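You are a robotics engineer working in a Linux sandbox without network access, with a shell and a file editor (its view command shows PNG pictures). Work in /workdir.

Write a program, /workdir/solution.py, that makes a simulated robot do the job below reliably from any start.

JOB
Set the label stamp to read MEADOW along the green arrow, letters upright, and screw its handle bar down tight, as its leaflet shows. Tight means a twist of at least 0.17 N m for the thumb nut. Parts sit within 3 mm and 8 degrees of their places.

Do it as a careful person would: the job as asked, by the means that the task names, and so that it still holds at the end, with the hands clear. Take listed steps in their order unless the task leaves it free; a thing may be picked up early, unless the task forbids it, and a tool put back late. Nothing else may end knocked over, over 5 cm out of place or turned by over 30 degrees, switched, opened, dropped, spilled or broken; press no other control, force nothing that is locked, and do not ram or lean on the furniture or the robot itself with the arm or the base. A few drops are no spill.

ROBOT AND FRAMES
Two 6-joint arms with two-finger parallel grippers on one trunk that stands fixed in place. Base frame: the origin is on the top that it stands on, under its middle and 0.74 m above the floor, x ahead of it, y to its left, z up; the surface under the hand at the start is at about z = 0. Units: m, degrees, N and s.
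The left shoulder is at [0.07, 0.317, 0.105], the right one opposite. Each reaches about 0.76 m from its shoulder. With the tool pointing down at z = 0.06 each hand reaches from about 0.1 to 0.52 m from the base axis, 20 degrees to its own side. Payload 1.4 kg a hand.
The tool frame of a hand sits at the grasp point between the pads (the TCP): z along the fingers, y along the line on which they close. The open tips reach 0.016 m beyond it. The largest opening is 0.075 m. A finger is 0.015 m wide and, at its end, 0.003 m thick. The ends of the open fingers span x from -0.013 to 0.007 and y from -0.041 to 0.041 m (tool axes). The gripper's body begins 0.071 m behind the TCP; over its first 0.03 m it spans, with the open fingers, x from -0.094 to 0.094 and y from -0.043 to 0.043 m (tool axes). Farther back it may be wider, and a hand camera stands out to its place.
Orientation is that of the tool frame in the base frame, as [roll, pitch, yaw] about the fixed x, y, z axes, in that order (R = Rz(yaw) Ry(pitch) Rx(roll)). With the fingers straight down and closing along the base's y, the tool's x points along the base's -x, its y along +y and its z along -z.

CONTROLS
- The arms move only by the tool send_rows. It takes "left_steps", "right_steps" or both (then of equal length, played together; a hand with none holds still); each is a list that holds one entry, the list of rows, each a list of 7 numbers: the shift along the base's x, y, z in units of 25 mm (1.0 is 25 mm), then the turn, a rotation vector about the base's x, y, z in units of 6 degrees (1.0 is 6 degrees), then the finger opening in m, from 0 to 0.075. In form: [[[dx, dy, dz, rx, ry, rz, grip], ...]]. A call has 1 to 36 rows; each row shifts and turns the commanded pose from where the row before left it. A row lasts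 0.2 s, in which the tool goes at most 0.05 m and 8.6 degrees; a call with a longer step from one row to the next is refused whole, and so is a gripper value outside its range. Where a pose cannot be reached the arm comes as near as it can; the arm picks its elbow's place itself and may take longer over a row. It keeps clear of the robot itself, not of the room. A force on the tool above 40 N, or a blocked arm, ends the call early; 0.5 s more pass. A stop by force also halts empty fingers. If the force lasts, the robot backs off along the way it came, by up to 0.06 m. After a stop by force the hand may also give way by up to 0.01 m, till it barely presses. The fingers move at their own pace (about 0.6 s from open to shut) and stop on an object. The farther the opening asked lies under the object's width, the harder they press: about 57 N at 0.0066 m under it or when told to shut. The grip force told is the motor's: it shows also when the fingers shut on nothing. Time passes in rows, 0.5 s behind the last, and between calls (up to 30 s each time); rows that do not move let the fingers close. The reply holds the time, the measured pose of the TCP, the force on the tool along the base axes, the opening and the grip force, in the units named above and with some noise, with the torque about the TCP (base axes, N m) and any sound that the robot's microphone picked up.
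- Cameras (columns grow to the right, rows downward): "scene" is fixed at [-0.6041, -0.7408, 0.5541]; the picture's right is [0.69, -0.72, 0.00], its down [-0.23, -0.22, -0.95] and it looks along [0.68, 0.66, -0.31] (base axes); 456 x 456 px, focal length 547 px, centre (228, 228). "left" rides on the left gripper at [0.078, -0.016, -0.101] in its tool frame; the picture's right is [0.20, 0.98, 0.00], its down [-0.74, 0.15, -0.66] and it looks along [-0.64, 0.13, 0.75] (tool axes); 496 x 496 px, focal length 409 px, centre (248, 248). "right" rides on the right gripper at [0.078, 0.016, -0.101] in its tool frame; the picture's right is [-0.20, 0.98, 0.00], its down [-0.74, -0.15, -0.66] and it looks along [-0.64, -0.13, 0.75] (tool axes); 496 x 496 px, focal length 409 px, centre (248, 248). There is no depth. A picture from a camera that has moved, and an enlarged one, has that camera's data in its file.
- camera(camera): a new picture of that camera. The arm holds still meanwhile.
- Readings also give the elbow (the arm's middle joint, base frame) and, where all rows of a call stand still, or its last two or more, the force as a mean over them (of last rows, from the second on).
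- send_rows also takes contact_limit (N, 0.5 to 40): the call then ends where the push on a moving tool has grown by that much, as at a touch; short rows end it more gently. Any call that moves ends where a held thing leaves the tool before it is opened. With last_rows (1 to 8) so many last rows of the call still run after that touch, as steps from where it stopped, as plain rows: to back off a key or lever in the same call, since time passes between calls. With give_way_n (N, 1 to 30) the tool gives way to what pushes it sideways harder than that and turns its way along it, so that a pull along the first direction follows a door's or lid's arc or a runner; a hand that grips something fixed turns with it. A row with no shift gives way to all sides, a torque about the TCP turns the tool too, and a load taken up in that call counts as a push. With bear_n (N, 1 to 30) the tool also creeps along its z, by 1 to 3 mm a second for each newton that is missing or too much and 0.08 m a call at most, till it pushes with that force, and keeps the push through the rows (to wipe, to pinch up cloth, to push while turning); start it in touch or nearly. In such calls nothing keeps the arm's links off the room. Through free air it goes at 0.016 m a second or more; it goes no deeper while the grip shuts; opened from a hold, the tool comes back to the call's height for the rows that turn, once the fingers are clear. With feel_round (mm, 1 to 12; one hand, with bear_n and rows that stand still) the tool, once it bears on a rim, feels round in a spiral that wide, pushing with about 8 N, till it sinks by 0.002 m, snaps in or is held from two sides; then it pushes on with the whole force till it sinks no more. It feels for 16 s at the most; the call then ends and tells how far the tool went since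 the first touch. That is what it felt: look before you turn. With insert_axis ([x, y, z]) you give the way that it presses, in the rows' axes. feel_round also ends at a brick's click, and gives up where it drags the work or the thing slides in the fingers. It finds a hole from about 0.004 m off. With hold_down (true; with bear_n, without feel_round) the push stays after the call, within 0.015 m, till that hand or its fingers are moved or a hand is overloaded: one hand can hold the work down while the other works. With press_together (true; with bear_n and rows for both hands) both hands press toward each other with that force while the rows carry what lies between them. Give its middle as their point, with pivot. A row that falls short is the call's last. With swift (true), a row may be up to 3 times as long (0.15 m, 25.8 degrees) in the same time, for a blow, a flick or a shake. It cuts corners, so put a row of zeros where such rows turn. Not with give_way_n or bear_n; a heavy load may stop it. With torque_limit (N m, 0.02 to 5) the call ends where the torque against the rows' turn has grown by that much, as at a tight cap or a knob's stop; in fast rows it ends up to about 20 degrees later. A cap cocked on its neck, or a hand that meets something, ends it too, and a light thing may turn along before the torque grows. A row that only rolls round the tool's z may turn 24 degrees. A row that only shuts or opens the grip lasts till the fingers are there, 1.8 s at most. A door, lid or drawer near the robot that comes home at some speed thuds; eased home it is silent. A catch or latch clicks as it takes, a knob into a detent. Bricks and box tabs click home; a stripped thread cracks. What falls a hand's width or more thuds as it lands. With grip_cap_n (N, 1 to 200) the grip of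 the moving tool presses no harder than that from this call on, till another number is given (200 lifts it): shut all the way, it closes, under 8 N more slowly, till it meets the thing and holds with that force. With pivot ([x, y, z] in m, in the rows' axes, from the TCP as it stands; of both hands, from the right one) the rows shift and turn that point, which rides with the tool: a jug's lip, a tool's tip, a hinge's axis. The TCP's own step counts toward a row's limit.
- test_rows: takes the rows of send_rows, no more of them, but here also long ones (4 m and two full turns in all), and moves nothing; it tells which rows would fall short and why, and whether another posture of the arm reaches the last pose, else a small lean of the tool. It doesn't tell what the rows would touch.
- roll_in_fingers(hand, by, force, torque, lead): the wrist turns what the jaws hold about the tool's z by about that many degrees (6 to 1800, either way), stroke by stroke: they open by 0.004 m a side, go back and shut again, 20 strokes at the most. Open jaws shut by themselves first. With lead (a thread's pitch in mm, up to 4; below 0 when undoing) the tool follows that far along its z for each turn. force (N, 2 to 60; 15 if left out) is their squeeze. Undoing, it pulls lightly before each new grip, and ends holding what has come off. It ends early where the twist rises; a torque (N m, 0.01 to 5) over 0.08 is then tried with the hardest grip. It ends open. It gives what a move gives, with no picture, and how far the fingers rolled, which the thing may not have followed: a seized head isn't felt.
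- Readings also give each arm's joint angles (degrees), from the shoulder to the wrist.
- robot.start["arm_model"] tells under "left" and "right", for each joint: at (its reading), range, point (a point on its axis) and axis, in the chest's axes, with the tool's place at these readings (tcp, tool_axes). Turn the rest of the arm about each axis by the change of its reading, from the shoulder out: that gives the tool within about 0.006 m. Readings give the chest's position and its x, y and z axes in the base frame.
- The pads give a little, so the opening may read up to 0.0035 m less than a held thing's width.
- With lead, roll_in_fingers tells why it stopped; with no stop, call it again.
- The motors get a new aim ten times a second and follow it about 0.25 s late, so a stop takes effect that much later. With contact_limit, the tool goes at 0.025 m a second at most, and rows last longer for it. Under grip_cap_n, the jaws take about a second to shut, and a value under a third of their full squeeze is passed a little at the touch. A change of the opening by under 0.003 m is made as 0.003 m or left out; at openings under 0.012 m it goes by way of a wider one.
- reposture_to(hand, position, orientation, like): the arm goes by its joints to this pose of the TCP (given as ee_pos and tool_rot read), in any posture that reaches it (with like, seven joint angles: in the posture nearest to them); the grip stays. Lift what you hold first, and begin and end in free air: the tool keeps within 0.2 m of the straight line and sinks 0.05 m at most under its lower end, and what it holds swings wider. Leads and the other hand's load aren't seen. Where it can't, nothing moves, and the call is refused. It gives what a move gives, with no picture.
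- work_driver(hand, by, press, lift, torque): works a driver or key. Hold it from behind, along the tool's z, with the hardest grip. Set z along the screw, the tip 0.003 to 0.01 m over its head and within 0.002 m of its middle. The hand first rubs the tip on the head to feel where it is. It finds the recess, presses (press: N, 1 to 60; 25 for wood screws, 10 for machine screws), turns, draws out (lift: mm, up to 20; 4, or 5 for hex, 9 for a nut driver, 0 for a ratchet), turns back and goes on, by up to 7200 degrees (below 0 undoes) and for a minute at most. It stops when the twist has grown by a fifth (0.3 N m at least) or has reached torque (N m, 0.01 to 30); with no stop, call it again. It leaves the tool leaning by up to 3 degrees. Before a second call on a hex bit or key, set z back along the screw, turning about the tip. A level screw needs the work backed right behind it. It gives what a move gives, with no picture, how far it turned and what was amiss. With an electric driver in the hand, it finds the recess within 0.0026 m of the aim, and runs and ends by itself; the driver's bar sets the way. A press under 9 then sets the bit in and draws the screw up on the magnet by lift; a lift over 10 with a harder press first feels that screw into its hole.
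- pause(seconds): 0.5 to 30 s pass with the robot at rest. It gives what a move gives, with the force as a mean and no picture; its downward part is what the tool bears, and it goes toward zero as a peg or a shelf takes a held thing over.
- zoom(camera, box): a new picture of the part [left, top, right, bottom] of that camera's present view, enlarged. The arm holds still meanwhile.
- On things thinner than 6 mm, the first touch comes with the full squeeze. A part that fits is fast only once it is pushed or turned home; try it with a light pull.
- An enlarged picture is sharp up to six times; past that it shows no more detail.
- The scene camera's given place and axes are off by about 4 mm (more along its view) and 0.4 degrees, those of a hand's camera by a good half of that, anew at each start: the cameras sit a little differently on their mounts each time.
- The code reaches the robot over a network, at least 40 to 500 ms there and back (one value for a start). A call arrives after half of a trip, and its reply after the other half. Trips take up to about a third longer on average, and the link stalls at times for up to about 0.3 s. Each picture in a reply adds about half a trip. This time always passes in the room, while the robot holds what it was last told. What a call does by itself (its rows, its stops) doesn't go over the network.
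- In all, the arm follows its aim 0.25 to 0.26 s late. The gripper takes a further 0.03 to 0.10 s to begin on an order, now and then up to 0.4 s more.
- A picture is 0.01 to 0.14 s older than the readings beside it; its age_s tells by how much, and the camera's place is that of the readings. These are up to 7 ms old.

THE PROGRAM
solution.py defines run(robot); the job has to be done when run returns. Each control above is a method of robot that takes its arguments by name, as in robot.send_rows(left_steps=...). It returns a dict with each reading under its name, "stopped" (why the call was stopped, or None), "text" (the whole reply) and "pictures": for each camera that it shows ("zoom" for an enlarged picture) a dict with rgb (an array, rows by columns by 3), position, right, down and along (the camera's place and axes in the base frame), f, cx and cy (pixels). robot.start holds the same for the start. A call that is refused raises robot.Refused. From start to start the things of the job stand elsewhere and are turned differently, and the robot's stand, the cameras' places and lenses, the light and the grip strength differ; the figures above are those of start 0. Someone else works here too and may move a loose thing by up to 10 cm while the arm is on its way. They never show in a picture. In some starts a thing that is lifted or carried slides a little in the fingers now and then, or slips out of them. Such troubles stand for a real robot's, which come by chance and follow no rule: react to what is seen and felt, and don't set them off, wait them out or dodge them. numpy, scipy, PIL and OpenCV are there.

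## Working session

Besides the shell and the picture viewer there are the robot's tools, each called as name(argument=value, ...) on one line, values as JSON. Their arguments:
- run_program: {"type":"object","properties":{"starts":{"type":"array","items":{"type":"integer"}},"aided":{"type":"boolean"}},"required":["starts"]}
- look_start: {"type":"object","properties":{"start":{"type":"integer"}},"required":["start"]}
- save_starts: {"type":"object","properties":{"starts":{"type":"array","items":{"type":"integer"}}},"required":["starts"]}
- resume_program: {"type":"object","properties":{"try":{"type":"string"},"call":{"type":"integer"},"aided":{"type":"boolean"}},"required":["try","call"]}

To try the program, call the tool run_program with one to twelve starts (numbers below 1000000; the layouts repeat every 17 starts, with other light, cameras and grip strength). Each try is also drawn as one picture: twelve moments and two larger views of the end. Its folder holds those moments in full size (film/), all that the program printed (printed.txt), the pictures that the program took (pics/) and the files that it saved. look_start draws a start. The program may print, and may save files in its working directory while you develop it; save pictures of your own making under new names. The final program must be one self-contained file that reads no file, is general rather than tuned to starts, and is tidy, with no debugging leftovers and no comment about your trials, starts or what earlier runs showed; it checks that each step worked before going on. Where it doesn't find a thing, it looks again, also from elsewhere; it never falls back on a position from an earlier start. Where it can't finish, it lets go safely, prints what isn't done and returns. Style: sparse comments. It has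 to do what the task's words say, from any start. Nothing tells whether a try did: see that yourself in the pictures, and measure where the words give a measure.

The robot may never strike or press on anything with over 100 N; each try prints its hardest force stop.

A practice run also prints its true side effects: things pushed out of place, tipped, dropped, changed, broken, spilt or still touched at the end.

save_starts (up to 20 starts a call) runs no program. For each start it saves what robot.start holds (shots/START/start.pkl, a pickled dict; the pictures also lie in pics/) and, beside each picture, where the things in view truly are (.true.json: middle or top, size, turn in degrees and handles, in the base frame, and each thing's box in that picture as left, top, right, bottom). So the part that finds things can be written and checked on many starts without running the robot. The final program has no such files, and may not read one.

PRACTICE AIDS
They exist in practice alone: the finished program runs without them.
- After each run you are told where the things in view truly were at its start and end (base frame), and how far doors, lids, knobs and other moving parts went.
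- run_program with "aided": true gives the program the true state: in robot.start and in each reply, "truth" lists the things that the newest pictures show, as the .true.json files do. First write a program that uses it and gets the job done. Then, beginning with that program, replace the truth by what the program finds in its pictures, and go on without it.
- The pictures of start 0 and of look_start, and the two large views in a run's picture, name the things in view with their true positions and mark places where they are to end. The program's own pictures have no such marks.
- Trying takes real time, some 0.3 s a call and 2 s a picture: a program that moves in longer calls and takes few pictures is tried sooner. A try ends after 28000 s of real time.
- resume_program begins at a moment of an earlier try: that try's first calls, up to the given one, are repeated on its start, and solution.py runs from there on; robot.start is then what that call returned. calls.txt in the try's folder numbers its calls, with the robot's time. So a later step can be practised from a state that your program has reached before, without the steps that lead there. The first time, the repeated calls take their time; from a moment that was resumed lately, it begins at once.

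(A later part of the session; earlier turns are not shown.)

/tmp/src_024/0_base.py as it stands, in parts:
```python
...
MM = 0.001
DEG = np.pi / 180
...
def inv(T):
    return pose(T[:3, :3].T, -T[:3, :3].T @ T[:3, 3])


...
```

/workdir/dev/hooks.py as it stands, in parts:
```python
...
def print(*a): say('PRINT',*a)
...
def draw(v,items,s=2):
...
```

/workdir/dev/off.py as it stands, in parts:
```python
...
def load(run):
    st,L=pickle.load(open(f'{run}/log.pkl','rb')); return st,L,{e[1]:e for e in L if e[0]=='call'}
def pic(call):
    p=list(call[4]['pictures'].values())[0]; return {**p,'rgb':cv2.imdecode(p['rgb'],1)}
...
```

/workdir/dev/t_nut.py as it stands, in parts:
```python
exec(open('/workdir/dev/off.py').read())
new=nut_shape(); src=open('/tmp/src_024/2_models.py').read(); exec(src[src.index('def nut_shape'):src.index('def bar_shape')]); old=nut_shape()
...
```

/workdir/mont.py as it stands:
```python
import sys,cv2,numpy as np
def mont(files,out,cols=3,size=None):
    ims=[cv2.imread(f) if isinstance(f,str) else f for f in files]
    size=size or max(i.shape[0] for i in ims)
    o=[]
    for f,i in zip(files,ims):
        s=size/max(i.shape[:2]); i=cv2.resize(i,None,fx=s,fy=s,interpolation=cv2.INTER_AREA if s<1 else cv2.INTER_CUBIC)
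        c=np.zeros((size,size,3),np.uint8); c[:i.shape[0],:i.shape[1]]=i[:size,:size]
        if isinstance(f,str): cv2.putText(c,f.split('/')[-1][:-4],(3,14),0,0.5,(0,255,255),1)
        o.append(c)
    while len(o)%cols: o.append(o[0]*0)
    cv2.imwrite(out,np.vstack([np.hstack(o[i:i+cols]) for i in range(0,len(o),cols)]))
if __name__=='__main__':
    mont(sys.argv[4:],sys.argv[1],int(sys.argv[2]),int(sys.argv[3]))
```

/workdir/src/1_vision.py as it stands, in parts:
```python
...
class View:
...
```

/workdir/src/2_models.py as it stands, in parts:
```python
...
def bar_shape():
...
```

run_program(starts=[86,87,90,96], aided=true)

```text
start 86: the program ran to its end; ended at 2868 s after 2004 calls; force stops 0; side effects: none; picture: runs/025_start86/film.png
truly, at the start (base frame, m): letter block middle [0.451, -0.013, 0.017], turned 80.0 degrees; letter block middle [0.48, 0.28, 0.017], turned 85.0 degrees; letter block middle [0.237, 0.224, 0.017], turned 69.0 degrees; letter block middle [0.472, 0.222, 0.017], turned 166.0 degrees; letter block middle [0.531, 0.35, 0.017], turned -127.0 degrees; letter block middle [0.205, 0.16, 0.017], turned 27.0 degrees; handle bar middle [0.348, -0.338, 0.032], turned 150.0 degrees; thumb nut middle [0.333, -0.118, 0.007], turned -135.0 degrees; thumb nut middle [0.21, -0.189, 0.007], turned 148.0 degrees; letter holder middle [0.337, 0.305, 0.009], turned -90.0 degrees; stamp frame middle [0.352, 0.06, 0.044], turned -90.0 degrees; toy lantern middle [0.242, -0.511, 0.049], turned -90.0 degrees; toadstool cap middle [0.332, -0.54, 0.01], turned -90.0 degrees; toadstool stem middle [0.242, -0.553, 0.033], turned -90.0 degrees; stamp leaflet middle [0.629, 0.065, 0.133], turned -89.0 degrees; toadstool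 cap middle [0.377, -0.6, 0.01], turned -90.0 degrees
truly, at the end (base frame, m): letter block middle [0.451, -0.013, 0.017], turned 80.0 degrees; letter block middle [0.352, 0.093, 0.028], turned -90.0 degrees; letter block middle [0.352, 0.071, 0.028], turned -90.0 degrees; letter block middle [0.351, 0.049, 0.028], turned -90.0 degrees; letter block middle [0.445, -0.216, 0.01], turned 109.0 degrees; letter block middle [0.207, 0.132, 0.012], turned -9.0 degrees; handle bar middle [0.351, 0.06, 0.077], turned 90.0 degrees; thumb nut middle [0.332, -0.121, 0.007], turned -136.0 degrees; thumb nut middle [0.352, 0.145, 0.07], turned 3.0 degrees; stamp frame middle [0.352, 0.06, 0.044], turned -90.0 degrees; toy lantern middle [0.242, -0.511, 0.049], turned -90.0 degrees; letter holder middle [0.337, 0.305, 0.009], turned -90.0 degrees; toadstool stem middle [0.242, -0.553, 0.033], turned -90.0 degrees; toadstool stem middle [0.242, -0.595, 0.033], turned -90.0 degrees; peg holder middle [0.242, -0.595, 0.01], turned -90.0 degrees; stamp leaflet middle [0.629, 0.065, 0.133], turned -89.0 degrees
calls 2004 pics 537 real 1518s cpu 518s
survey 1
drag letter W [-0.  0.  1.] want [-12. -43.] got [  2. -29.] [-0.  1.  0.]
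drag thumb nut 2 [ 0. -0.  1.] want [-32. -32.] got [-2. -4.] [-0.  0.  1.]
drag letter O [-0.1  1.  -0. ] want [-42. -12.] got [-19.  -3.] [ 1.  0. -0.]
dropped letter E 0
dropped letter A 3
dropped letter D 0
lying bar 2
flipped nut 5

start 87: the program ran to its end; ended at 1078 s after 725 calls; force stops 0; side effects: none; picture: runs/025_start87/film.png
truly, at the start (base frame, m): letter block middle [0.205, 0.003, 0.017], turned 96.0 degrees; letter block middle [0.46, 0.027, 0.017], turned 151.0 degrees; letter block middle [0.236, -0.105, 0.017], turned -167.0 degrees; letter block middle [0.426, 0.115, 0.017], turned -166.0 degrees; letter block middle [0.448, 0.171, 0.017], turned -62.0 degrees; letter block middle [0.257, 0.024, 0.017], turned 179.0 degrees; handle bar middle [0.268, -0.411, 0.032], turned 102.0 degrees; thumb nut middle [0.278, -0.226, 0.007], turned 141.0 degrees; thumb nut middle [0.485, -0.295, 0.007], turned 165.0 degrees; letter holder middle [0.337, 0.205, 0.009], turned -90.0 degrees; stamp frame middle [0.352, -0.04, 0.044], turned -90.0 degrees; stamp leaflet middle [0.615, -0.042, 0.133], turned -88.0 degrees; toadstool cap middle [0.332, -0.64, 0.01], turned -90.0 degrees; toadstool cap middle [0.377, -0.7, 0.01], turned -90.0 degrees; peg holder middle [0.242, -0.695, 0.01], turned -90.0 degrees
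truly, at the end (base frame, m): letter block middle [0.352, 0.016, 0.028], turned -90.0 degrees; letter block middle [0.352, -0.007, 0.028], turned -91.0 degrees; letter block middle [0.352, -0.028, 0.028], turned -90.0 degrees; letter block middle [0.426, 0.115, 0.017], turned -166.0 degrees; letter block middle [0.441, 0.212, 0.01], turned 85.0 degrees; letter block middle [0.244, 0.051, 0.012], turned -136.0 degrees; handle bar middle [0.351, -0.04, 0.077], turned 90.0 degrees; thumb nut middle [0.279, -0.216, 0.007], turned 141.0 degrees; thumb nut middle [0.352, -0.125, 0.07], turned -142.0 degrees; stamp frame middle [0.352, -0.04, 0.044], turned -90.0 degrees; stamp leaflet middle [0.615, -0.042, 0.133], turned -88.0 degrees; letter holder middle [0.337, 0.205, 0.009], turned -90.0 degrees
calls 725 pics 223 real 754s cpu 164s
survey 0
drag letter W [ 0. -0.  1.] want [-23.  39.] got [-14.  26.] [-0.  1.  0.]
drag thumb nut 2 [-0. -0.  1.] want [ 0. 25.] got [-1. 11.] [-0.  0.  1.]
drag letter O [-0. -0.  1.] want [11. 44.] got [ 2. 27.] [-1.  0.  0.]
dropped letter E 0
dropped letter A 0
dropped letter M 0
lying bar 0
flipped nut 0

start 90: the program ran to its end; ended at 945 s after 581 calls; force stops 0; side effects: none; picture: runs/025_start90/film.png
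truly, at the start (base frame, m): letter block middle [0.389, 0.112, 0.017], turned -179.0 degrees; letter block middle [0.125, 0.169, 0.017], turned 179.0 degrees; letter block middle [0.177, 0.073, 0.017], turned 81.0 degrees; letter block middle [0.404, 0.003, 0.017], turned 74.0 degrees; letter block middle [0.376, 0.389, 0.017], turned 3.0 degrees; letter block middle [0.394, 0.046, 0.017], turned 97.0 degrees; handle bar middle [0.302, -0.242, 0.032], turned 100.0 degrees; thumb nut middle [0.229, -0.208, 0.007], turned -63.0 degrees; thumb nut middle [0.224, 0.135, 0.007], turned -151.0 degrees; letter holder middle [0.287, 0.305, 0.009], turned -90.0 degrees; stamp frame middle [0.302, 0.06, 0.044], turned -90.0 degrees; stamp leaflet middle [0.56, 0.014, 0.133], turned -89.0 degrees; peg holder middle [0.192, -0.595, 0.01], turned -90.0 degrees
truly, at the end (base frame, m): letter block middle [0.301, 0.116, 0.028], turned -90.0 degrees; letter block middle [0.302, 0.094, 0.028], turned -90.0 degrees; letter block middle [0.177, 0.073, 0.017], turned 81.0 degrees; letter block middle [0.302, 0.05, 0.028], turned -90.0 degrees; letter block middle [0.424, -0.09, 0.012], turned -179.0 degrees; handle bar middle [0.301, 0.061, 0.077], turned -90.0 degrees; thumb nut middle [0.301, -0.025, 0.07], turned 68.0 degrees; thumb nut middle [0.217, 0.134, 0.007], turned -151.0 degrees; stamp frame middle [0.302, 0.06, 0.044], turned -90.0 degrees; letter holder middle [0.287, 0.305, 0.009], turned -90.0 degrees; stamp leaflet middle [0.56, 0.014, 0.133], turned -89.0 degrees
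calls 581 pics 180 real 622s cpu 125s
survey 0
drag letter W [ 0. -0.  1.] want [18. 18.] got [35.  7.] [ 0.  1. -0.]
drag thumb nut 2 [-0.  0.  1.] want [-25.   0.] got [-8. -0.] [-0. -0.  1.]
dropped letter M 0
dropped letter E 0
dropped letter D 0
lying bar 2
flipped nut 0

start 96: the program ran to its end; ended at 2163 s after 1427 calls; force stops 0; side effects: none; picture: runs/025_start96/film.png
truly, at the start (base frame, m): letter block middle [0.136, 0.234, 0.017], turned 4.0 degrees; letter block middle [0.492, 0.084, 0.017], turned -109.0 degrees; letter block middle [0.458, 0.25, 0.017], turned 3.0 degrees; letter block middle [0.435, 0.43, 0.017], turned -5.0 degrees; letter block middle [0.254, 0.138, 0.017], turned 23.0 degrees; letter block middle [0.224, -0.008, 0.017], turned 31.0 degrees; handle bar middle [0.223, -0.195, 0.032], turned -19.0 degrees; thumb nut middle [0.452, -0.027, 0.007], turned 178.0 degrees; thumb nut middle [0.379, -0.114, 0.007], turned -32.0 degrees; letter holder middle [0.337, 0.305, 0.009], turned -90.0 degrees; stamp frame middle [0.352, 0.06, 0.044], turned -90.0 degrees; peg holder middle [0.242, -0.595, 0.01], turned -90.0 degrees; stamp leaflet middle [0.637, 0.014, 0.133], turned -91.0 degrees
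truly, at the end (base frame, m): letter block middle [0.381, 0.122, 0.037], turned -68.0 degrees; letter block middle [0.435, 0.43, 0.017], turned -5.0 degrees; letter block middle [0.376, -0.183, 0.012], turned -178.0 degrees; letter block middle [0.206, -0.031, 0.01], turned 61.0 degrees; handle bar middle [0.352, 0.06, 0.077], turned 90.0 degrees; thumb nut middle [0.449, -0.044, 0.01], turned 176.0 degrees; thumb nut middle [0.352, -0.025, 0.07], turned -114.0 degrees; stamp frame middle [0.352, 0.06, 0.044], turned -90.0 degrees; letter holder middle [0.337, 0.305, 0.009], turned -90.0 degrees; stamp leaflet middle [0.637, 0.014, 0.133], turned -91.0 degrees
calls 1427 pics 510 real 1457s cpu 656s
survey 0
drag letter W [ 0. -0.  1.] want [-23. -39.] got [-20. -23.] [ 1. -0.  0.]
drag thumb nut 2 [ 0. -0.  1.] want [-12. -43.] got [ -4. -17.] [0.  0.7 0.7]
drag letter O [-0. -1. -0.] want [ -0. -45.] got [-0. -3.] [ 0.  -1.  -0.1]
dropped letter A 0
dropped letter E 0
dropped letter M FAILED
lying bar 0
flipped nut 1
```

```bash
cd /workdir && for s in 86 96; do echo == $s; grep "INJECT\|SETBACK\|ADOPT.*True\|PLAN\|CRASH\|STOPPED\|TRUTH\|STEP [dls]" runs/025_start$s/trace.txt | cut -c1-165 | awk -F'[][ ]' '$2>=60' | sed 's/array//g; s/  */ /g' | head -120; done
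```

```text
== 86
[70 104s] SETBACK no free way for the right arm
[76 106s] SETBACK no free way for the right arm
[159 244s] ADOPT letter E True [0.49 0.28 0.02] [-0. 0. 1.] 84
[160 244s] ADOPT letter O True [0.54 0.35 0.02] [ 0. -0. 1.] -128
[169 259s] ADOPT letter D True [0.48 0.22 0.02] [-0. 0. 1.] 166
[182 283s] ADOPT letter M True [ 0.46 -0.01 0.02] [-0. 0. 1.] 79
[182 283s] ADOPT stamp frame True [0.36 0.06 0.04] [-0. 0. 1.] -90
[192 295s] SETBACK no free way for the left arm
[197 300s] ADOPT thumb nut 2 True [ 0.33 -0.12 0.01] [-0. 0. 1.] 2
[238 375s] SETBACK no free way for the left arm
[248 385s] SETBACK no free way for the left arm
[259 405s] SETBACK cannot find the letter A, the letter W
[260 409s] STEP survey
[287 440s] SETBACK no free way for the right arm
[414 684s] ADOPT letter A True [0.24 0.22 0.02] [-0. 0. 1.] 68
[415 684s] ADOPT letter W True [0.21 0.16 0.02] [-0. 0. 1.] 27
[442 736s] STEP dragtest letter W
[457 762s] ADOPT letter W True [0.21 0.13 0.01] [-0. 1. 0.] -10
[457 762s] STEP dragtest thumb nut 2
[473 791s] ADOPT thumb nut 2 True [ 0.33 -0.13 0.01] [-0. 0. 1.] -2
[473 791s] STEP lay letter O 
[478 802s] PLAN letter O left at [0.54 0.34 0.02] up [-0. -0. 1.] head 52 lean 10 w24 ('stop', ([0.28, 0.15]), ([0., 0., 1.])) 4.9s
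[507 842s] PLAN letter O right at [0.28 0.15 0.02] up [ 0. -0. 1.] head 90 lean 50 w20 goal 3.9s
[511 851s] SETBACK the letter O is not where it was
[512 853s] STEP lay letter O 
[514 853s] ADOPT letter O True [0.28 0.15 0.02] [ 0.01 -0.03 1. ] 180
[516 853s] PLAN letter O right at [0.28 0.15 0.02] up [ 0. -0. 1.] head 89 lean 52 w20 goal 2.0s
[537 887s] TRUTH letter O True [ 0.46 -0.22 0.01] [0.466, -0.214, 0.012] tilt 90
[537 887s] STEP dragtest letter O
[539 887s] ADOPT letter O True [ 0.46 -0.22 0.02] [-0.05 1. -0.03] 0
[552 915s] ADOPT letter O True [ 0.44 -0.22 0.01] [ 1. 0. -0.] -64
[552 915s] STEP drop letter E 
[557 925s] PLAN letter E left at [0.48 0.28 0.02] up [ 0. -0. 1.] head 84 lean 0 w24 goal 3.6s
[573 951s] INJECT drop letter E
[575 955s] SETBACK injected slip
[576 957s] SETBACK the letter E slipped out
[579 961s] STEP set_letter letter E
[596 975s] ADOPT letter E True [0.37 0.08 0.04] [-0.01 -0.01 1. ] -79
[598 975s] PLAN letter E left at [0.37 0.08 0.04] up [-0. -0. 1.] head -79 lean 0 w24 goal 0.4s
[627 1012s] STEP drop letter A 
[629 1012s] PLAN letter A left at [0.24 0.22 0.02] up [-0. 0. 1.] head 68 lean 0 w24 goal 0.4s
[643 1034s] STOPPED send_rows stopped in row 6 (left hand): the held thing left the tool; the commanded pose is now the measured one
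[643 1034s] SETBACK the left arm stopped in row 6 (left hand): the held thing left the tool; the commanded pose is now the measured one
[644 1035s] SETBACK the letter A slipped out
[647 1040s] STEP set_letter letter A
[728 1142s] SETBACK no free way for the right arm
[738 1149s] SETBACK no free way for the right arm
[744 1151s] SETBACK no free way for the right arm
[750 1153s] SETBACK no free way for the right arm
[760 1170s] SETBACK no free way for the right arm
[849 1313s] SETBACK cannot find the letter A
[850 1314s] STEP set_letter letter A
[967 1472s] SETBACK no free way for the right arm
[1005 1516s] SETBACK no free way for the left arm
[1015 1522s] SETBACK no free way for the left arm
[1041 1558s] SETBACK no free way for the right arm
[1047 1560s] SETBACK no free way for the right arm
[1057 1569s] SETBACK no free way for the right arm
[1064 1580s] SETBACK cannot find the letter A
[1065 1582s] STEP set_letter letter A
[1170 1727s] SETBACK no free way for the left arm
[1200 1762s] SETBACK no free way for the right arm
[1206 1764s] SETBACK no free way for the right arm
[1207 1766s] SETBACK no free way for the right arm
[1217 1772s] SETBACK no free way for the right arm
[1223 1774s] SETBACK no free way for the right arm
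[1268 1854s] SETBACK cannot find the letter A
[1269 1856s] STEP set_letter letter A
[1376 1993s] SETBACK no free way for the right arm
[1382 1995s] SETBACK no free way for the right arm
[1412 2032s] SETBACK no free way for the left arm
[1418 2034s] SETBACK no free way for the left arm
[1440 2065s] SETBACK no free way for the right arm
[1458 2082s] SETBACK no free way for the right arm
[1464 2084s] SETBACK no free way for the right arm
[1486 2123s] ADOPT letter A True [0.26 0.22 0.02] [0. 0.71 0.7 ] 107
[1488 2123s] PLAN letter A left at [0.26 0.22 0.02] up [0. 0.7 0.7] head 17 lean -25 w20 ('stop', ([0.23, 0.07]), ([0., 0., 1.])) 1.3s
[1510 2155s] PLAN letter A left at [0.23 0.07 0.02] up [0. 0. 1.] head 30 lean 0 w24 goal 0.2s
[1550 2208s] STEP drop letter D 
[1552 2208s] PLAN letter D left at [0.47 0.22 0.02] up [-0. -0. 1.] head -104 lean 0 w20 ('stop', ([0.28, 0.15]), ([0., 0., 1.])) 1.3s
[1576 2241s] PLAN letter D left at [0.28 0.15 0.02] up [-0. -0. 1.] head -30 lean 0 w24 goal 0.2s
[1590 2262s] INJECT drop letter D
[1592 2267s] SETBACK injected slip
[1593 2268s] SETBACK the letter D slipped out
[1596 2273s] STEP set_letter letter D
[1613 2285s] ADOPT letter D True [ 0.36 -0.01 0.04] [-1. 0.01 0. ] -3
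[1618 2297s] PLAN letter D right at [ 0.36 -0.01 0.04] up [-1. 0. 0.] head 90 lean 50 w24 ('stop', ([ 0.14, -0.15]), ([0., 0., 1.])) 5.5s
[1644 2338s] PLAN letter D right at [ 0.14 -0.15 0.02] up [-0. 0. 1.] head -30 lean 10 w24 goal 0.2s
[1683 2387s] STEP lay handle bar 
[1685 2387s] PLAN handle bar right at [ 0.34 -0.34 0.03] up [0. 0. 1.] head 59 lean -40 w30 goal 1.3s
[1705 2424s] TRUTH handle bar True [ 0.46 -0.35 0.01] [0.463, -0.344, 0.015] tilt 89
[1705 2424s] STEP set_bar
[1710 2432s] ADOPT handle bar True [ 0.46 -0.35 0.01] [-0. 1. -0.] -90
[1712 2432s] PLAN handle bar right at [ 0.46 -0.35 0.01] up [-0. 1. -0.] head 0 lean 40 w30 ('stop', ([0.19, 0. ]), ([0., 0., 1.])) 1.5s
[1716 2440s] SETBACK the handle bar is not where it was
[1717 2442s] STEP set_bar
[1718 2442s] ADOPT handle bar True [ 0.46 -0.41 0.01] [-0. 1. 0.] 92
[1720 2442s] PLAN handle bar right at [ 0.46 -0.41 0.01] up [-0. 1. 0.] head 2 lean 0 w30 ('stop', ([ 0.23, -0.1 ]), ([0., 1., 0.])) 1.5s
[1729 2458s] SETBACK missed the handle bar
[1732 2463s] STEP set_bar
[1737 2471s] ADOPT handle bar True [ 0.4 -0.41 0.01] [0. 1. 0.] -88
[1739 2471s] PLAN handle bar right at [ 0.4 -0.41 0.01] up [0. 1. 0.] head 2 lean 40 w30 ('stop', ([0.19, 0. ]), ([0., 0., 1.])) 1.5s
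[1765 2519s] PLAN handle bar left at [0.2 0. 0.03] up [-0. -0. 1.] head -60 lean 10 w30 goal 1.9s
[1790 2556s] STEP lay thumb nut 1 
[1790 2556s] PLAN none thumb nut 1 [ 0.21 -0.19 0.01] [-0. -0. 1.]
[1796 2564s] ADOPT thumb nut 1 True [ 0.21 -0.19 0.01] [ 0. -0. 1.] -5
[1796 2564s] SETBACK found no good grasp of the thumb nut 1
[1797 2566s] STEP lay thumb nut 1 
[1797 2566s] PLAN none thumb nut 1 [ 0.21 -0.19 0.01] [ 0. -0. 1.]
[1810 2594s] SETBACK found no good grasp of the thumb nut 1
[1811 2595s] STEP lay thumb nut 1 
[1813 2595s] ADOPT thumb nut 1 True [ 0.23 -0.19 0.01] [-0. -1. -0.] -90
[1815 2595s] PLAN thumb nut 1 right at [ 0.23 -0.19 0.01] up [-0. -1. -0.] head 0 lean 50 w25 goal 2.3s
[1837 2632s] STEP set_nut thumb nut 1
[1839 2632s] ADOPT thumb nut 1 True [ 0.34 -0.26 0.01] [-0. -0. -1.] -5
[1841 2632s] PLAN thumb nut 1 right at [ 0.34 -0.26 0.01] up [-0. -0. -1.] head -95 lean -40 w25 ('stop', ([0.28, 0.14]), ([0., 1., 0.])) 1.9s
[1861 2662s] STOPPED send_rows stopped in row 25 (right hand): the held thing left the tool; the commanded pose is now the measured one
[1861 2662s] SETBACK the right arm stopped in row 25 (right hand): the held thing left the tool; the commanded pose is now the measured one
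[1862 2664s] SETBACK the thumb nut 1 slipped out
[1865 2669s] STEP set_nut thumb nut 1
== 96
[74 134s] STEP dragtest letter W
[86 154s] ADOPT letter W True [ 0.2 -0.03 0.01] [ 1. -0. 0.] 63
[86 154s] STEP dragtest thumb nut 2
[106 185s] ADOPT thumb nut 2 True [ 0.45 -0.04 0.01] [0.05 0.68 0.73] -1
[106 185s] STEP lay letter O 
[108 185s] PLAN letter O right at [0.25 0.14 0.02] up [0. 0. 1.] head 112 lean 50 w20 goal 2.3s
[131 230s] TRUTH letter O True [ 0.37 -0.18 0.01] [0.375, -0.179, 0.012] tilt 90
[131 230s] STEP dragtest letter O
[137 238s] ADOPT letter O True [ 0.37 -0.18 0.01] [-0. -1. -0.] -179
[149 257s] ADOPT letter O True [ 0.37 -0.18 0.01] [ 0.05 -1. -0.08] -179
[149 257s] STEP drop letter A 
[154 264s] PLAN letter A left at [0.46 0.25 0.02] up [ 0. -0. 1.] head 2 lean 0 w24 goal 2.8s
[169 287s] INJECT drop letter A
[171 291s] SETBACK injected slip
[172 293s] SETBACK the letter A slipped out
[175 298s] STEP set_letter letter A
[192 312s] ADOPT letter A True [0.34 0.06 0.04] [-0.01 -0. 1. ] -95
[194 312s] PLAN letter A left at [0.34 0.06 0.04] up [-0. -0. 1.] head -95 lean 0 w24 goal 0.3s
[223 344s] STEP drop letter E 
[225 344s] PLAN letter E left at [0.49 0.08 0.02] up [-0. -0. 1.] head -110 lean 20 w24 goal 0.4s
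[244 370s] INJECT drop letter E
[246 374s] SETBACK injected slip
[247 376s] SETBACK the letter E slipped out
[250 380s] STEP set_letter letter E
[267 391s] ADOPT letter E True [0.32 0.09 0.04] [ 0.01 1. -0. ] -87
[269 391s] PLAN letter E left at [0.32 0.09 0.04] up [ 0. 1. -0.] head 3 lean 50 w20 ('stop', ([0.42, 0.07]), ([0., 0., 1.])) 6.0s
[293 432s] PLAN letter E left at [0.42 0.07 0.02] up [-0. -0. 1.] head -30 lean 0 w24 goal 0.4s
[321 469s] STEP drop letter M 
[324 469s] PLAN letter M left at [0.13 0.23 0.02] up [-0. -0. 1.] head 4 lean -10 w24 goal 0.5s
[337 492s] INJECT drop letter M
[339 497s] SETBACK injected slip
[340 498s] SETBACK the letter M slipped out
[343 503s] STEP set_letter letter M
[483 694s] ADOPT letter M True [0.36 0.12 0.04] [ 0.77 -0.01 0.64] -142
[500 714s] ADOPT letter M True [0.36 0.12 0.04] [0.76 0.12 0.63] -156
[500 714s] PLAN none letter M [0.36 0.12 0.04] [0.8 0.1 0.6]
[502 714s] ADOPT letter M True [0.36 0.12 0.04] [0.76 0.12 0.64] -157
[502 714s] SETBACK found no good grasp of the letter M
[503 732s] STEP set_letter letter M
[530 764s] ADOPT letter M True [0.36 0.12 0.04] [0.76 0.13 0.64] -157
[557 803s] ADOPT letter M True [0.36 0.12 0.04] [0.76 0.13 0.64] -158
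[557 803s] PLAN none letter M [0.36 0.12 0.04] [0.8 0.1 0.6]
[566 831s] SETBACK the letter M is not where it was
[567 833s] STEP set_letter letter M
[629 921s] ADOPT letter M True [0.36 0.12 0.04] [-0.44 0.89 -0.12] 106
[656 963s] ADOPT letter M True [0.35 0.12 0.04] [-0.47 0.87 0.12] 100
[658 963s] PLAN letter M left at [0.35 0.12 0.04] up [-0.5 0.9 0.1] head -79 lean 18 w34 ('stop', ([0.13, 0.06]), ([0., 1., 0.])) 5.9s
[662 979s] SETBACK the letter M is not where it was
[663 981s] STEP set_letter letter M
[799 1169s] ADOPT letter M True [0.36 0.12 0.04] [ 0.77 -0.01 0.64] -142
[816 1189s] ADOPT letter M True [0.36 0.12 0.04] [0.76 0.12 0.64] -157
[816 1189s] PLAN none letter M [0.36 0.12 0.04] [0.8 0.1 0.6]
[818 1189s] ADOPT letter M True [0.36 0.12 0.04] [-0.27 0.72 0.64] 114
[818 1189s] SETBACK found no good grasp of the letter M
[819 1208s] STEP set_letter letter M
[846 1241s] ADOPT letter M True [0.36 0.12 0.04] [0.76 0.12 0.63] -156
[873 1280s] ADOPT letter M True [0.36 0.12 0.04] [0.76 0.12 0.64] -157
[873 1280s] PLAN none letter M [0.36 0.12 0.04] [0.8 0.1 0.6]
[882 1308s] SETBACK the letter M is not where it was
[883 1310s] STEP set_letter letter M
[1021 1495s] SETBACK no free way for the right arm
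[1030 1508s] ADOPT letter M True [0.36 0.12 0.04] [ 0.76 -0.1 0.64] -132
[1052 1538s] ADOPT letter M True [0.36 0.12 0.04] [0.76 0.16 0.63] -160
[1052 1538s] PLAN none letter M [0.36 0.12 0.04] [0.8 0.2 0.6]
[1054 1538s] ADOPT letter M True [0.36 0.12 0.04] [0.76 0.12 0.64] -157
[1054 1538s] SETBACK found no good grasp of the letter M
[1055 1557s] STEP set_letter letter M
[1082 1590s] ADOPT letter M True [0.36 0.12 0.04] [-0.26 0.72 0.64] 115
[1109 1632s] ADOPT letter M True [0.36 0.12 0.04] [-0.26 0.72 0.64] 114
[1109 1632s] PLAN none letter M [0.36 0.12 0.04] [-0.3 0.7 0.6]
[1118 1660s] SETBACK the letter M is not where it was
[1119 1662s] STEP lay handle bar 
[1124 1671s] PLAN handle bar right at [ 0.22 -0.2 0.03] up [-0. -0. 1.] head 71 lean 0 w30 ('stop', ([ 0.19, -0.15]), ([0., 0., 1.])) 2.4s
[1148 1710s] PLAN handle bar left at [ 0.19 -0.15 0.03] up [0. 0. 1.] head 30 lean -50 w30 goal 2.2s
[1166 1745s] TRUTH handle bar True [ 0.24 -0.07 0.01] [0.247, -0.067, 0.015] tilt 89
[1166 1745s] STEP set_bar
[1171 1753s] ADOPT handle bar True [ 0.24 -0.07 0.01] [ 0. 1. -0.] 180
[1176 1762s] PLAN handle bar right at [ 0.24 -0.07 0.01] up [ 0. 1. -0.] head 90 lean 0 w30 ('stop', ([ 0.17, -0.18]), ([0., 1., 0.])) 2.5s
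[1180 1771s] ADOPT handle bar True [ 0.24 -0.07 0.01] [0. 1. 0.] 180
[1198 1799s] PLAN handle bar left at [ 0.19 -0.15 0.01] up [0. 1. 0.] head -120 lean 40 w30 ('stop', ([0.19, 0.15]), ([0., 0., 1.])) 2.7s
[1219 1841s] PLAN handle bar left at [0.19 0.15 0.03] up [-0. 0. 1.] head -90 lean 10 w30 goal 0.3s
[1246 1894s] STEP lay thumb nut 1 
[1246 1894s] PLAN none thumb nut 1 [ 0.37 -0.12 0.01] [-0. -0. 1.]
[1248 1894s] ADOPT letter M True [0.38 0.12 0.04] [-0. -1. -0.03] -69
[1255 1911s] ADOPT thumb nut 1 True [ 0.37 -0.12 0.01] [ 0. -0. 1.] 0
[1261 1919s] ADOPT letter O True [ 0.37 -0.19 0.01] [-0. -1. 0.] -179
[1334 2031s] SETBACK found no good grasp of the thumb nut 1
[1335 2033s] STEP lay thumb nut 1 
[1335 2033s] PLAN none thumb nut 1 [ 0.37 -0.12 0.01] [ 0. -0. 1.]
[1345 2051s] SETBACK found no good grasp of the thumb nut 1
[1346 2053s] STEP lay thumb nut 1 
[1358 2064s] ADOPT thumb nut 1 True [ 0.36 -0.12 0.01] [0.56 0.16 0.81] -3
[1359 2064s] ADOPT thumb nut 2 True [ 0.44 -0.05 0.01] [0.29 0.61 0.74] 15
[1359 2064s] PLAN none thumb nut 1 [ 0.36 -0.12 0.01] [0.6 0.2 0.8]
[1361 2064s] ADOPT letter O True [ 0.37 -0.18 0.01] [-0. -1. -0.] -179
[1362 2064s] ADOPT thumb nut 1 True [ 0.36 -0.12 0.01] [0.58 0. 0.81] 15
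[1362 2064s] SETBACK found no good grasp of the thumb nut 1
[1363 2073s] STEP set_nut thumb nut 1
[1368 2079s] PLAN thumb nut 1 left at [ 0.36 -0.12 0.01] up [0.6 0. 0.8] head -165 lean -26 w25 goal 1.4s
[1373 2090s] ADOPT thumb nut 1 True [ 0.35 -0.12 0.01] [0.66 0.08 0.74] 16
[1373 2090s] SETBACK the thumb nut 1 has moved
[1374 2092s] STEP set_nut thumb nut 1
[1380 2103s] PLAN thumb nut 1 right at [ 0.35 -0.12 0.01] up [0.7 0.1 0.7] head 16 lean 42 w25 goal 2.3s
```

```bash
cd /workdir && grep -v "PRINT\|barred" runs/025_start86/trace.txt | cut -c1-110 | awk -F'[][ ]' '$2<=200' | sed 's/  */ /g' | grep -v "see [lr]" | head -100; cat > /tmp/a.py <<'E'
exec(open('/workdir/dev/off.py').read())
st,L,C=load('runs/025_start86')
Z=[n for n in C if C[n][2]=='camera' and n<200]
ims=[]
for n in Z[:24]:
    p=pic(C[n]); im=p['rgb'][...,::-1].copy(); cv2.putText(im,str(n),(5,30),0,1,(0,255,255),2); ims.append(cv2.resize(im,(260,260),interpolation=cv2.INTER_AREA))
cv2.imwrite('m1.png',np.vstack([np.hstack(ims[i:i+6]) for i in (0,6,12,18)]))
E
python3 /tmp/a.py
```

```text
[0 0s] STEP survey
[1 0s] mount left True 1.0 [3.1 1.4 5.2 0. 0. 0. ]
[2 0s] mount right True 1.0 [1.6 0.8 2.7 0. 0. 0. ]
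[4 0s] noid letter D 0.45 n40
[5 0s] noid letter D 0.37 n65
[5 0s] ADOPT handle bar True [ 0.36 -0.32 0.03] [-0. 0. 1.] 144
[11 18s] lookout right [ 45. 0. -2. -5. -10. 55.]
[13 18s] noid letter E 0.53 n49
[14 18s] noid letter E 0.59 n64
[14 18s] noid letter D 0.58 n48
[14 18s] noid letter D 0.59 n64
[14 18s] ADOPT thumb nut 1 True [ 0.2 -0.15 0.01] [-0. 0. 1.] -5
[14 18s] sightfail r thumb nut 2 0.45 n94
[14 18s] ADOPT thumb nut 2 False
[14 18s] ADOPT stamp frame False
[14 18s] noid stamp frame 0.64 n332
[14 18s] noid stamp frame 0.62 n354
[17 31s] lookout right [ 45. -13. 11. -5. -10. 55.]
[19 31s] noid letter M 1.00 n19
[20 31s] noid letter E 0.42 n66
[20 31s] noid letter D 0.41 n66
[20 31s] sightfail r thumb nut 2 0.51 n94
[20 31s] ADOPT thumb nut 2 False
[20 31s] ADOPT stamp frame False
[20 31s] noid stamp frame 0.65 n283
[20 31s] noid stamp frame 0.60 n301
[23 47s] lookout right [ 45. 35. -45. -5. -10. 55.]
[25 47s] ADOPT letter M False
[26 47s] noid letter D 0.72 n90
[27 47s] noid thumb nut 2 0.46 n107
[27 47s] noid stamp frame 0.28 n342
[27 47s] noid stamp frame 0.41 n340
[27 47s] noid stamp frame 0.36 n343
[27 47s] ADOPT letter holder True [0.34 0.38 0.01] [-0. -0. 1.] 89
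[30 57s] lookout right [ 45. 20. -28. -5. -10. 55.]
[32 57s] ADOPT letter M False
[33 57s] noid thumb nut 2 0.61 n61
[33 57s] noid stamp frame 0.68 n315
[33 57s] ADOPT stamp frame False
[33 57s] noid stamp frame 0.56 n337
[36 65s] lookout right [ 60. 36. -46. -5. -10. 55.]
[37 65s] sightfail r letter holder 0.56 n131
[38 65s] ADOPT letter A False
[39 65s] ADOPT letter D False
[40 65s] noid letter O 0.67 n88
[40 65s] noid thumb nut 2 0.43 n65
[40 65s] ADOPT stamp frame False
[40 65s] noid stamp frame 0.22 n341
[40 65s] noid stamp frame 0.43 n356
[43 75s] lookout right [ 75. 36. -47. -4. -10. 55.]
[44 75s] sightfail r letter holder 0.55 n137
[45 75s] ADOPT letter A False
[46 75s] ADOPT letter W False
[46 75s] noid stamp frame 0.24 n20
[46 75s] noid stamp frame 0.20 n141
[49 84s] lookout right [ 75. 35. -45. -5. -8. 105.]
[51 84s] ADOPT letter A False
[52 84s] ADOPT letter W False
[55 91s] lookout right [ 75. 20. -28. -5. -8. 105.]
[57 91s] ADOPT letter A False
[58 91s] ADOPT letter W False
[58 91s] noid stamp frame 0.26 n70
[61 99s] lookout right [ 75. 20. -27. -5. -10. 55.]
[62 99s] sightfail r letter holder 0.62 n93
[63 99s] ADOPT letter A False
[64 99s] ADOPT letter W False
[64 99s] noid stamp frame 0.35 n322
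[70 104s] SETBACK no free way for the right arm
[76 106s] SETBACK no free way for the right arm
[79 114s] lookout right [-30. -12. 10. -5. -8. 105.]
[80 114s] sightfail r thumb nut 1 0.00 n0
[81 114s] noid letter M 0.40 n68
[82 114s] noid letter D 0.00 n9
[85 122s] lookout right [-30. -11. 10. -5. -10. 55.]
[87 122s] noid letter M 0.48 n62
[88 122s] noid letter M 0.53 n62
[89 122s] noid letter M 0.51 n40
[90 122s] noid letter D 0.58 n24
[93 134s] lookout right [-45. -12. 10. -5. -10. 55.]
[95 134s] noid letter M 0.43 n62
[96 134s] noid letter M 0.53 n56
[97 134s] noid letter D 0.30 n89
[97 134s] noid stamp frame 0.43 n355
[100 144s] lookout right [-45. 0. -2. -5. -10. 55.]
[102 144s] noid letter M 0.50 n62
[103 144s] noid letter M 0.54 n62
[104 144s] noid letter M 0.68 n31
[104 144s] noid stamp frame 0.39 n342
[107 156s] lookout right [-45. 0. -2. -5. -0. 0.]
[109 156s] noid letter M 0.45 n66
[110 156s] noid letter M 0.50 n62
[111 156s] noid letter M 0.53 n61
[111 156s] noid stamp frame 0.38 n282
[111 156s] noid stamp frame 0.37 n64
[111 156s] noid stamp frame 0.30 n311
[114 168s] lookout right [-45. 20. -27. -5. -0. -0.]
[116 168s] noid letter M 0.43 n64
[117 168s] noid letter M 0.45 n61
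[118 168s] noid letter M 0.55 n29
[119 168s] noid letter D 0.46 n90
```

View /workdir/m1.png

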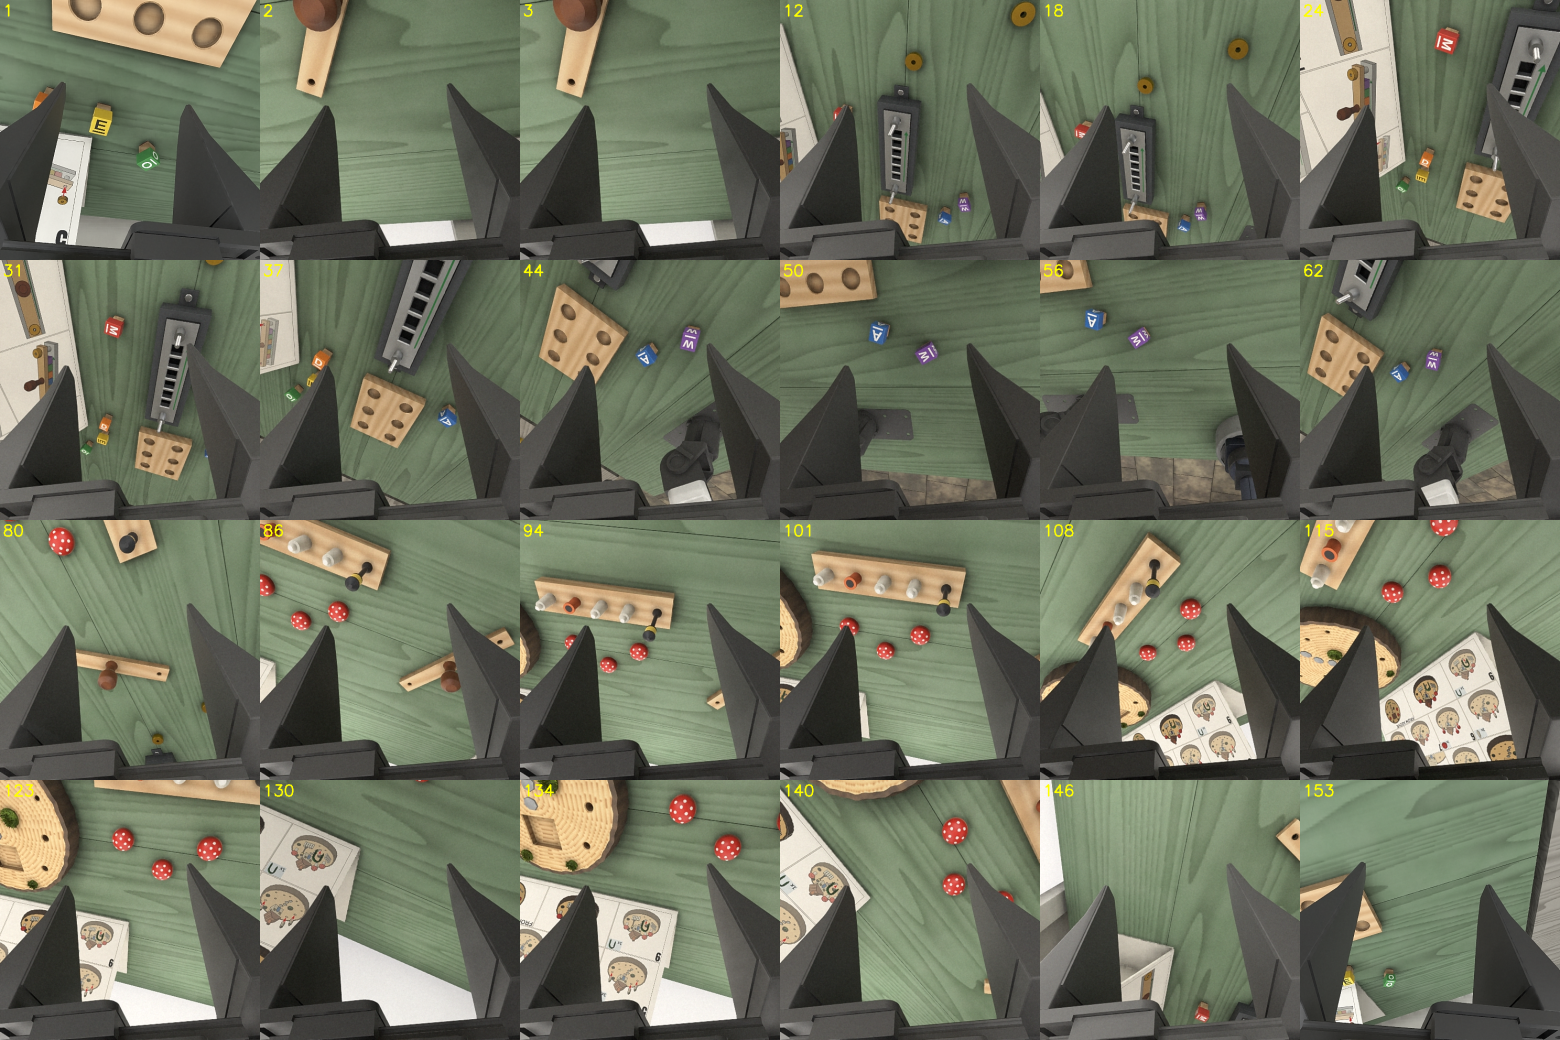

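```bash
cd /workdir && grep "see [lr]" runs/025_start86/trace.txt | head -12 | cut -c1-120; ls runs/025_start86/*.jpg 2>/dev/null | head -3; cat > /tmp/a.py <<'E'
exec(open('/workdir/dev/off.py').read())
st,L,C=load('runs/025_start86')
e=[e for e in L if e[0]=='learn'][0]; v=View(pic(C[3])); X=v.told@e[7]
print(X[2,:3],X[:3,3],np.sqrt(np.diag(np.linalg.inv(e[8])))/np.r_[[MM]*3,[DEG]*3])
cv2.imwrite('m1.png',draw(v,[(bar_shape(),e[7])],2))
# all first-adoptions over the runs: tilt and height error against readings
for run in sorted(glob.glob('runs/02[0145]_*')):
    try: st,L,C=load(run)
    except Exception: continue
    out=[]
    for e in [e for e in L if e[0]=='learn' and e[10]][:3]:
        n=e[1]
        while C[n][2]!='camera': n-=1
        X=View(pic(C[n])).told@e[7]; out.append(f"{e[3][-6:]} sh{e[9]:.2f} tilt{np.degrees(np.arccos(X[2,2])):.1f} z{X[2,3]/MM:.0f}")
    print(run[5:],' | '.join(out))
E
python3 /tmp/a.py
```

```text
[5 0s] see r handle bar ok 0.96 n91 [-0.2  2.3 -4.3  4.1  0.4 -0. ]
[14 18s] see r thumb nut 1 FAIL 0.95 n93 [-0.   0.8  2.6  6.9  0.1 -0. ]
[14 18s] see r thumb nut 1 ok 0.82 n93 [ -0.5  -0.2   1.1   0.9   0.8 -11.2]
[14 18s] see r thumb nut 1 FAIL 0.99 n93 [121.9  72.    9.3   6.    0.2   4.6]
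[14 18s] see r thumb nut 2 FAIL 0.99 n93 [-0.1  0.7  9.3  6.   0.5 -0. ]
[14 18s] see r stamp frame FAIL 0.90 n337 [-0.8 -0.  28.5 -0.1  6.4 -0. ]
[18 31s] see r thumb nut 1 ok 0.82 n94 [ 3.  -2.5  1.7  1.3  0.  13.2]
[20 31s] see r thumb nut 1 FAIL 0.97 n94 [107.9  90.7  10.2   5.3   1.2  11.7]
[20 31s] see r thumb nut 2 FAIL 0.97 n94 [-0.2  0.6 10.2  5.2  1.7 -0. ]
[20 31s] see r stamp frame FAIL 0.86 n283 [-0.7 -0.1 26.9 -0.6  5.3 -0. ]
[25 47s] see r letter M FAIL 1.00 n123 [ 1.8  0.4 11.9  1.2 -6.  -0. ]
[27 47s] see r letter holder ok 0.99 n84 [ 0.3 -0.1 15.8 -0.5 -2.  -0. ]
runs/025_start86/d0005_handlebar.jpg
runs/025_start86/d0014_letterD_NOID.jpg
runs/025_start86/d0014_letterE_NOID.jpg
[-0.01  0.07  1.  ] [ 0.34 -0.33 -0.  ] [0.87 0.18 2.44 0.36 2.05 0.14]
020_start37 tter M sh1.00 tilt2.7 z-6 | tter E sh1.00 tilt3.0 z-16 | tter A sh0.99 tilt2.9 z-13
020_start41  nut 1 sh0.96 tilt2.6 z3 |  nut 2 sh0.96 tilt2.0 z-3 | tter A sh1.00 tilt1.4 z1
020_start43 tter D sh1.00 tilt2.0 z11 | tter W sh1.00 tilt2.2 z2 |  nut 1 sh0.97 tilt2.1 z9
020_start44 le bar sh0.95 tilt2.6 z1 | tter E sh1.00 tilt2.9 z3 | tter A sh0.98 tilt2.7 z13
020_start49  nut 1 sh0.98 tilt1.0 z-1 | tter W sh0.99 tilt1.3 z-5 |  frame sh0.86 tilt1.2 z24
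020_start50 tter D sh0.99 tilt2.1 z-0 |  nut 1 sh0.96 tilt2.4 z-6 |  frame sh0.85 tilt2.3 z27
021_start52 le bar sh0.87 tilt3.6 z-4 |  nut 1 sh0.88 tilt2.2 z-1 |  nut 1 sh0.86 tilt1.4 z4
021_start53  nut 1 sh0.97 tilt3.1 z4 | tter M sh1.00 tilt3.1 z7 | tter E sh1.00 tilt3.3 z14
021_start57 tter A sh1.00 tilt2.9 z2 | tter A sh0.96 tilt3.1 z10 | tter W sh0.98 tilt2.7 z9
021_start59 tter M sh1.00 tilt3.0 z-4 | tter E sh0.99 tilt3.0 z-17 | tter A sh0.99 tilt3.2 z-15
021_start62 tter O sh0.98 tilt0.5 z6 |  nut 1 sh0.97 tilt1.1 z4 |  frame sh0.88 tilt0.9 z35
021_start64 tter D sh1.00 tilt4.2 z-10 | tter W sh0.99 tilt4.1 z-4 |  frame sh0.96 tilt3.8 z23
024_start68 tter M sh0.99 tilt4.8 z26 |  nut 1 sh0.97 tilt4.6 z19 |  frame sh0.85 tilt4.8 z49
024_start72 le bar sh0.95 tilt1.5 z-1 | tter O sh1.00 tilt1.0 z0 | tter W sh1.00 tilt1.0 z3
024_start75  nut 1 sh0.97 tilt1.8 z2 |  nut 2 sh0.97 tilt1.8 z-4 | tter A sh1.00 tilt1.4 z-0
024_start77 tter D sh1.00 tilt1.9 z7 | tter W sh1.00 tilt2.0 z-0 |  nut 1 sh0.97 tilt2.1 z7
024_start80 le bar sh0.96 tilt2.6 z-3 | tter E sh0.98 tilt2.5 z-6 | tter A sh0.98 tilt1.8 z-1
024_start82  nut 1 sh0.98 tilt3.0 z5 |  nut 2 sh0.98 tilt3.2 z6 | le bar sh0.95 tilt3.7 z3
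025_start86 le bar sh0.96 tilt4.2 z-3 |  nut 1 sh0.82 tilt3.0 z-1 |  nut 1 sh0.82 tilt2.3 z-0
025_start87  nut 1 sh0.98 tilt3.0 z5 | tter D sh0.91 tilt2.8 z18 | tter W sh0.99 tilt3.0 z9
025_start90 tter M sh1.00 tilt3.8 z20 | tter D sh1.00 tilt4.0 z13 | tter W sh0.98 tilt3.9 z15
025_start96 tter O sh0.95 tilt0.2 z1 |  nut 1 sh0.96 tilt0.7 z1 |  frame sh0.85 tilt0.7 z32
```

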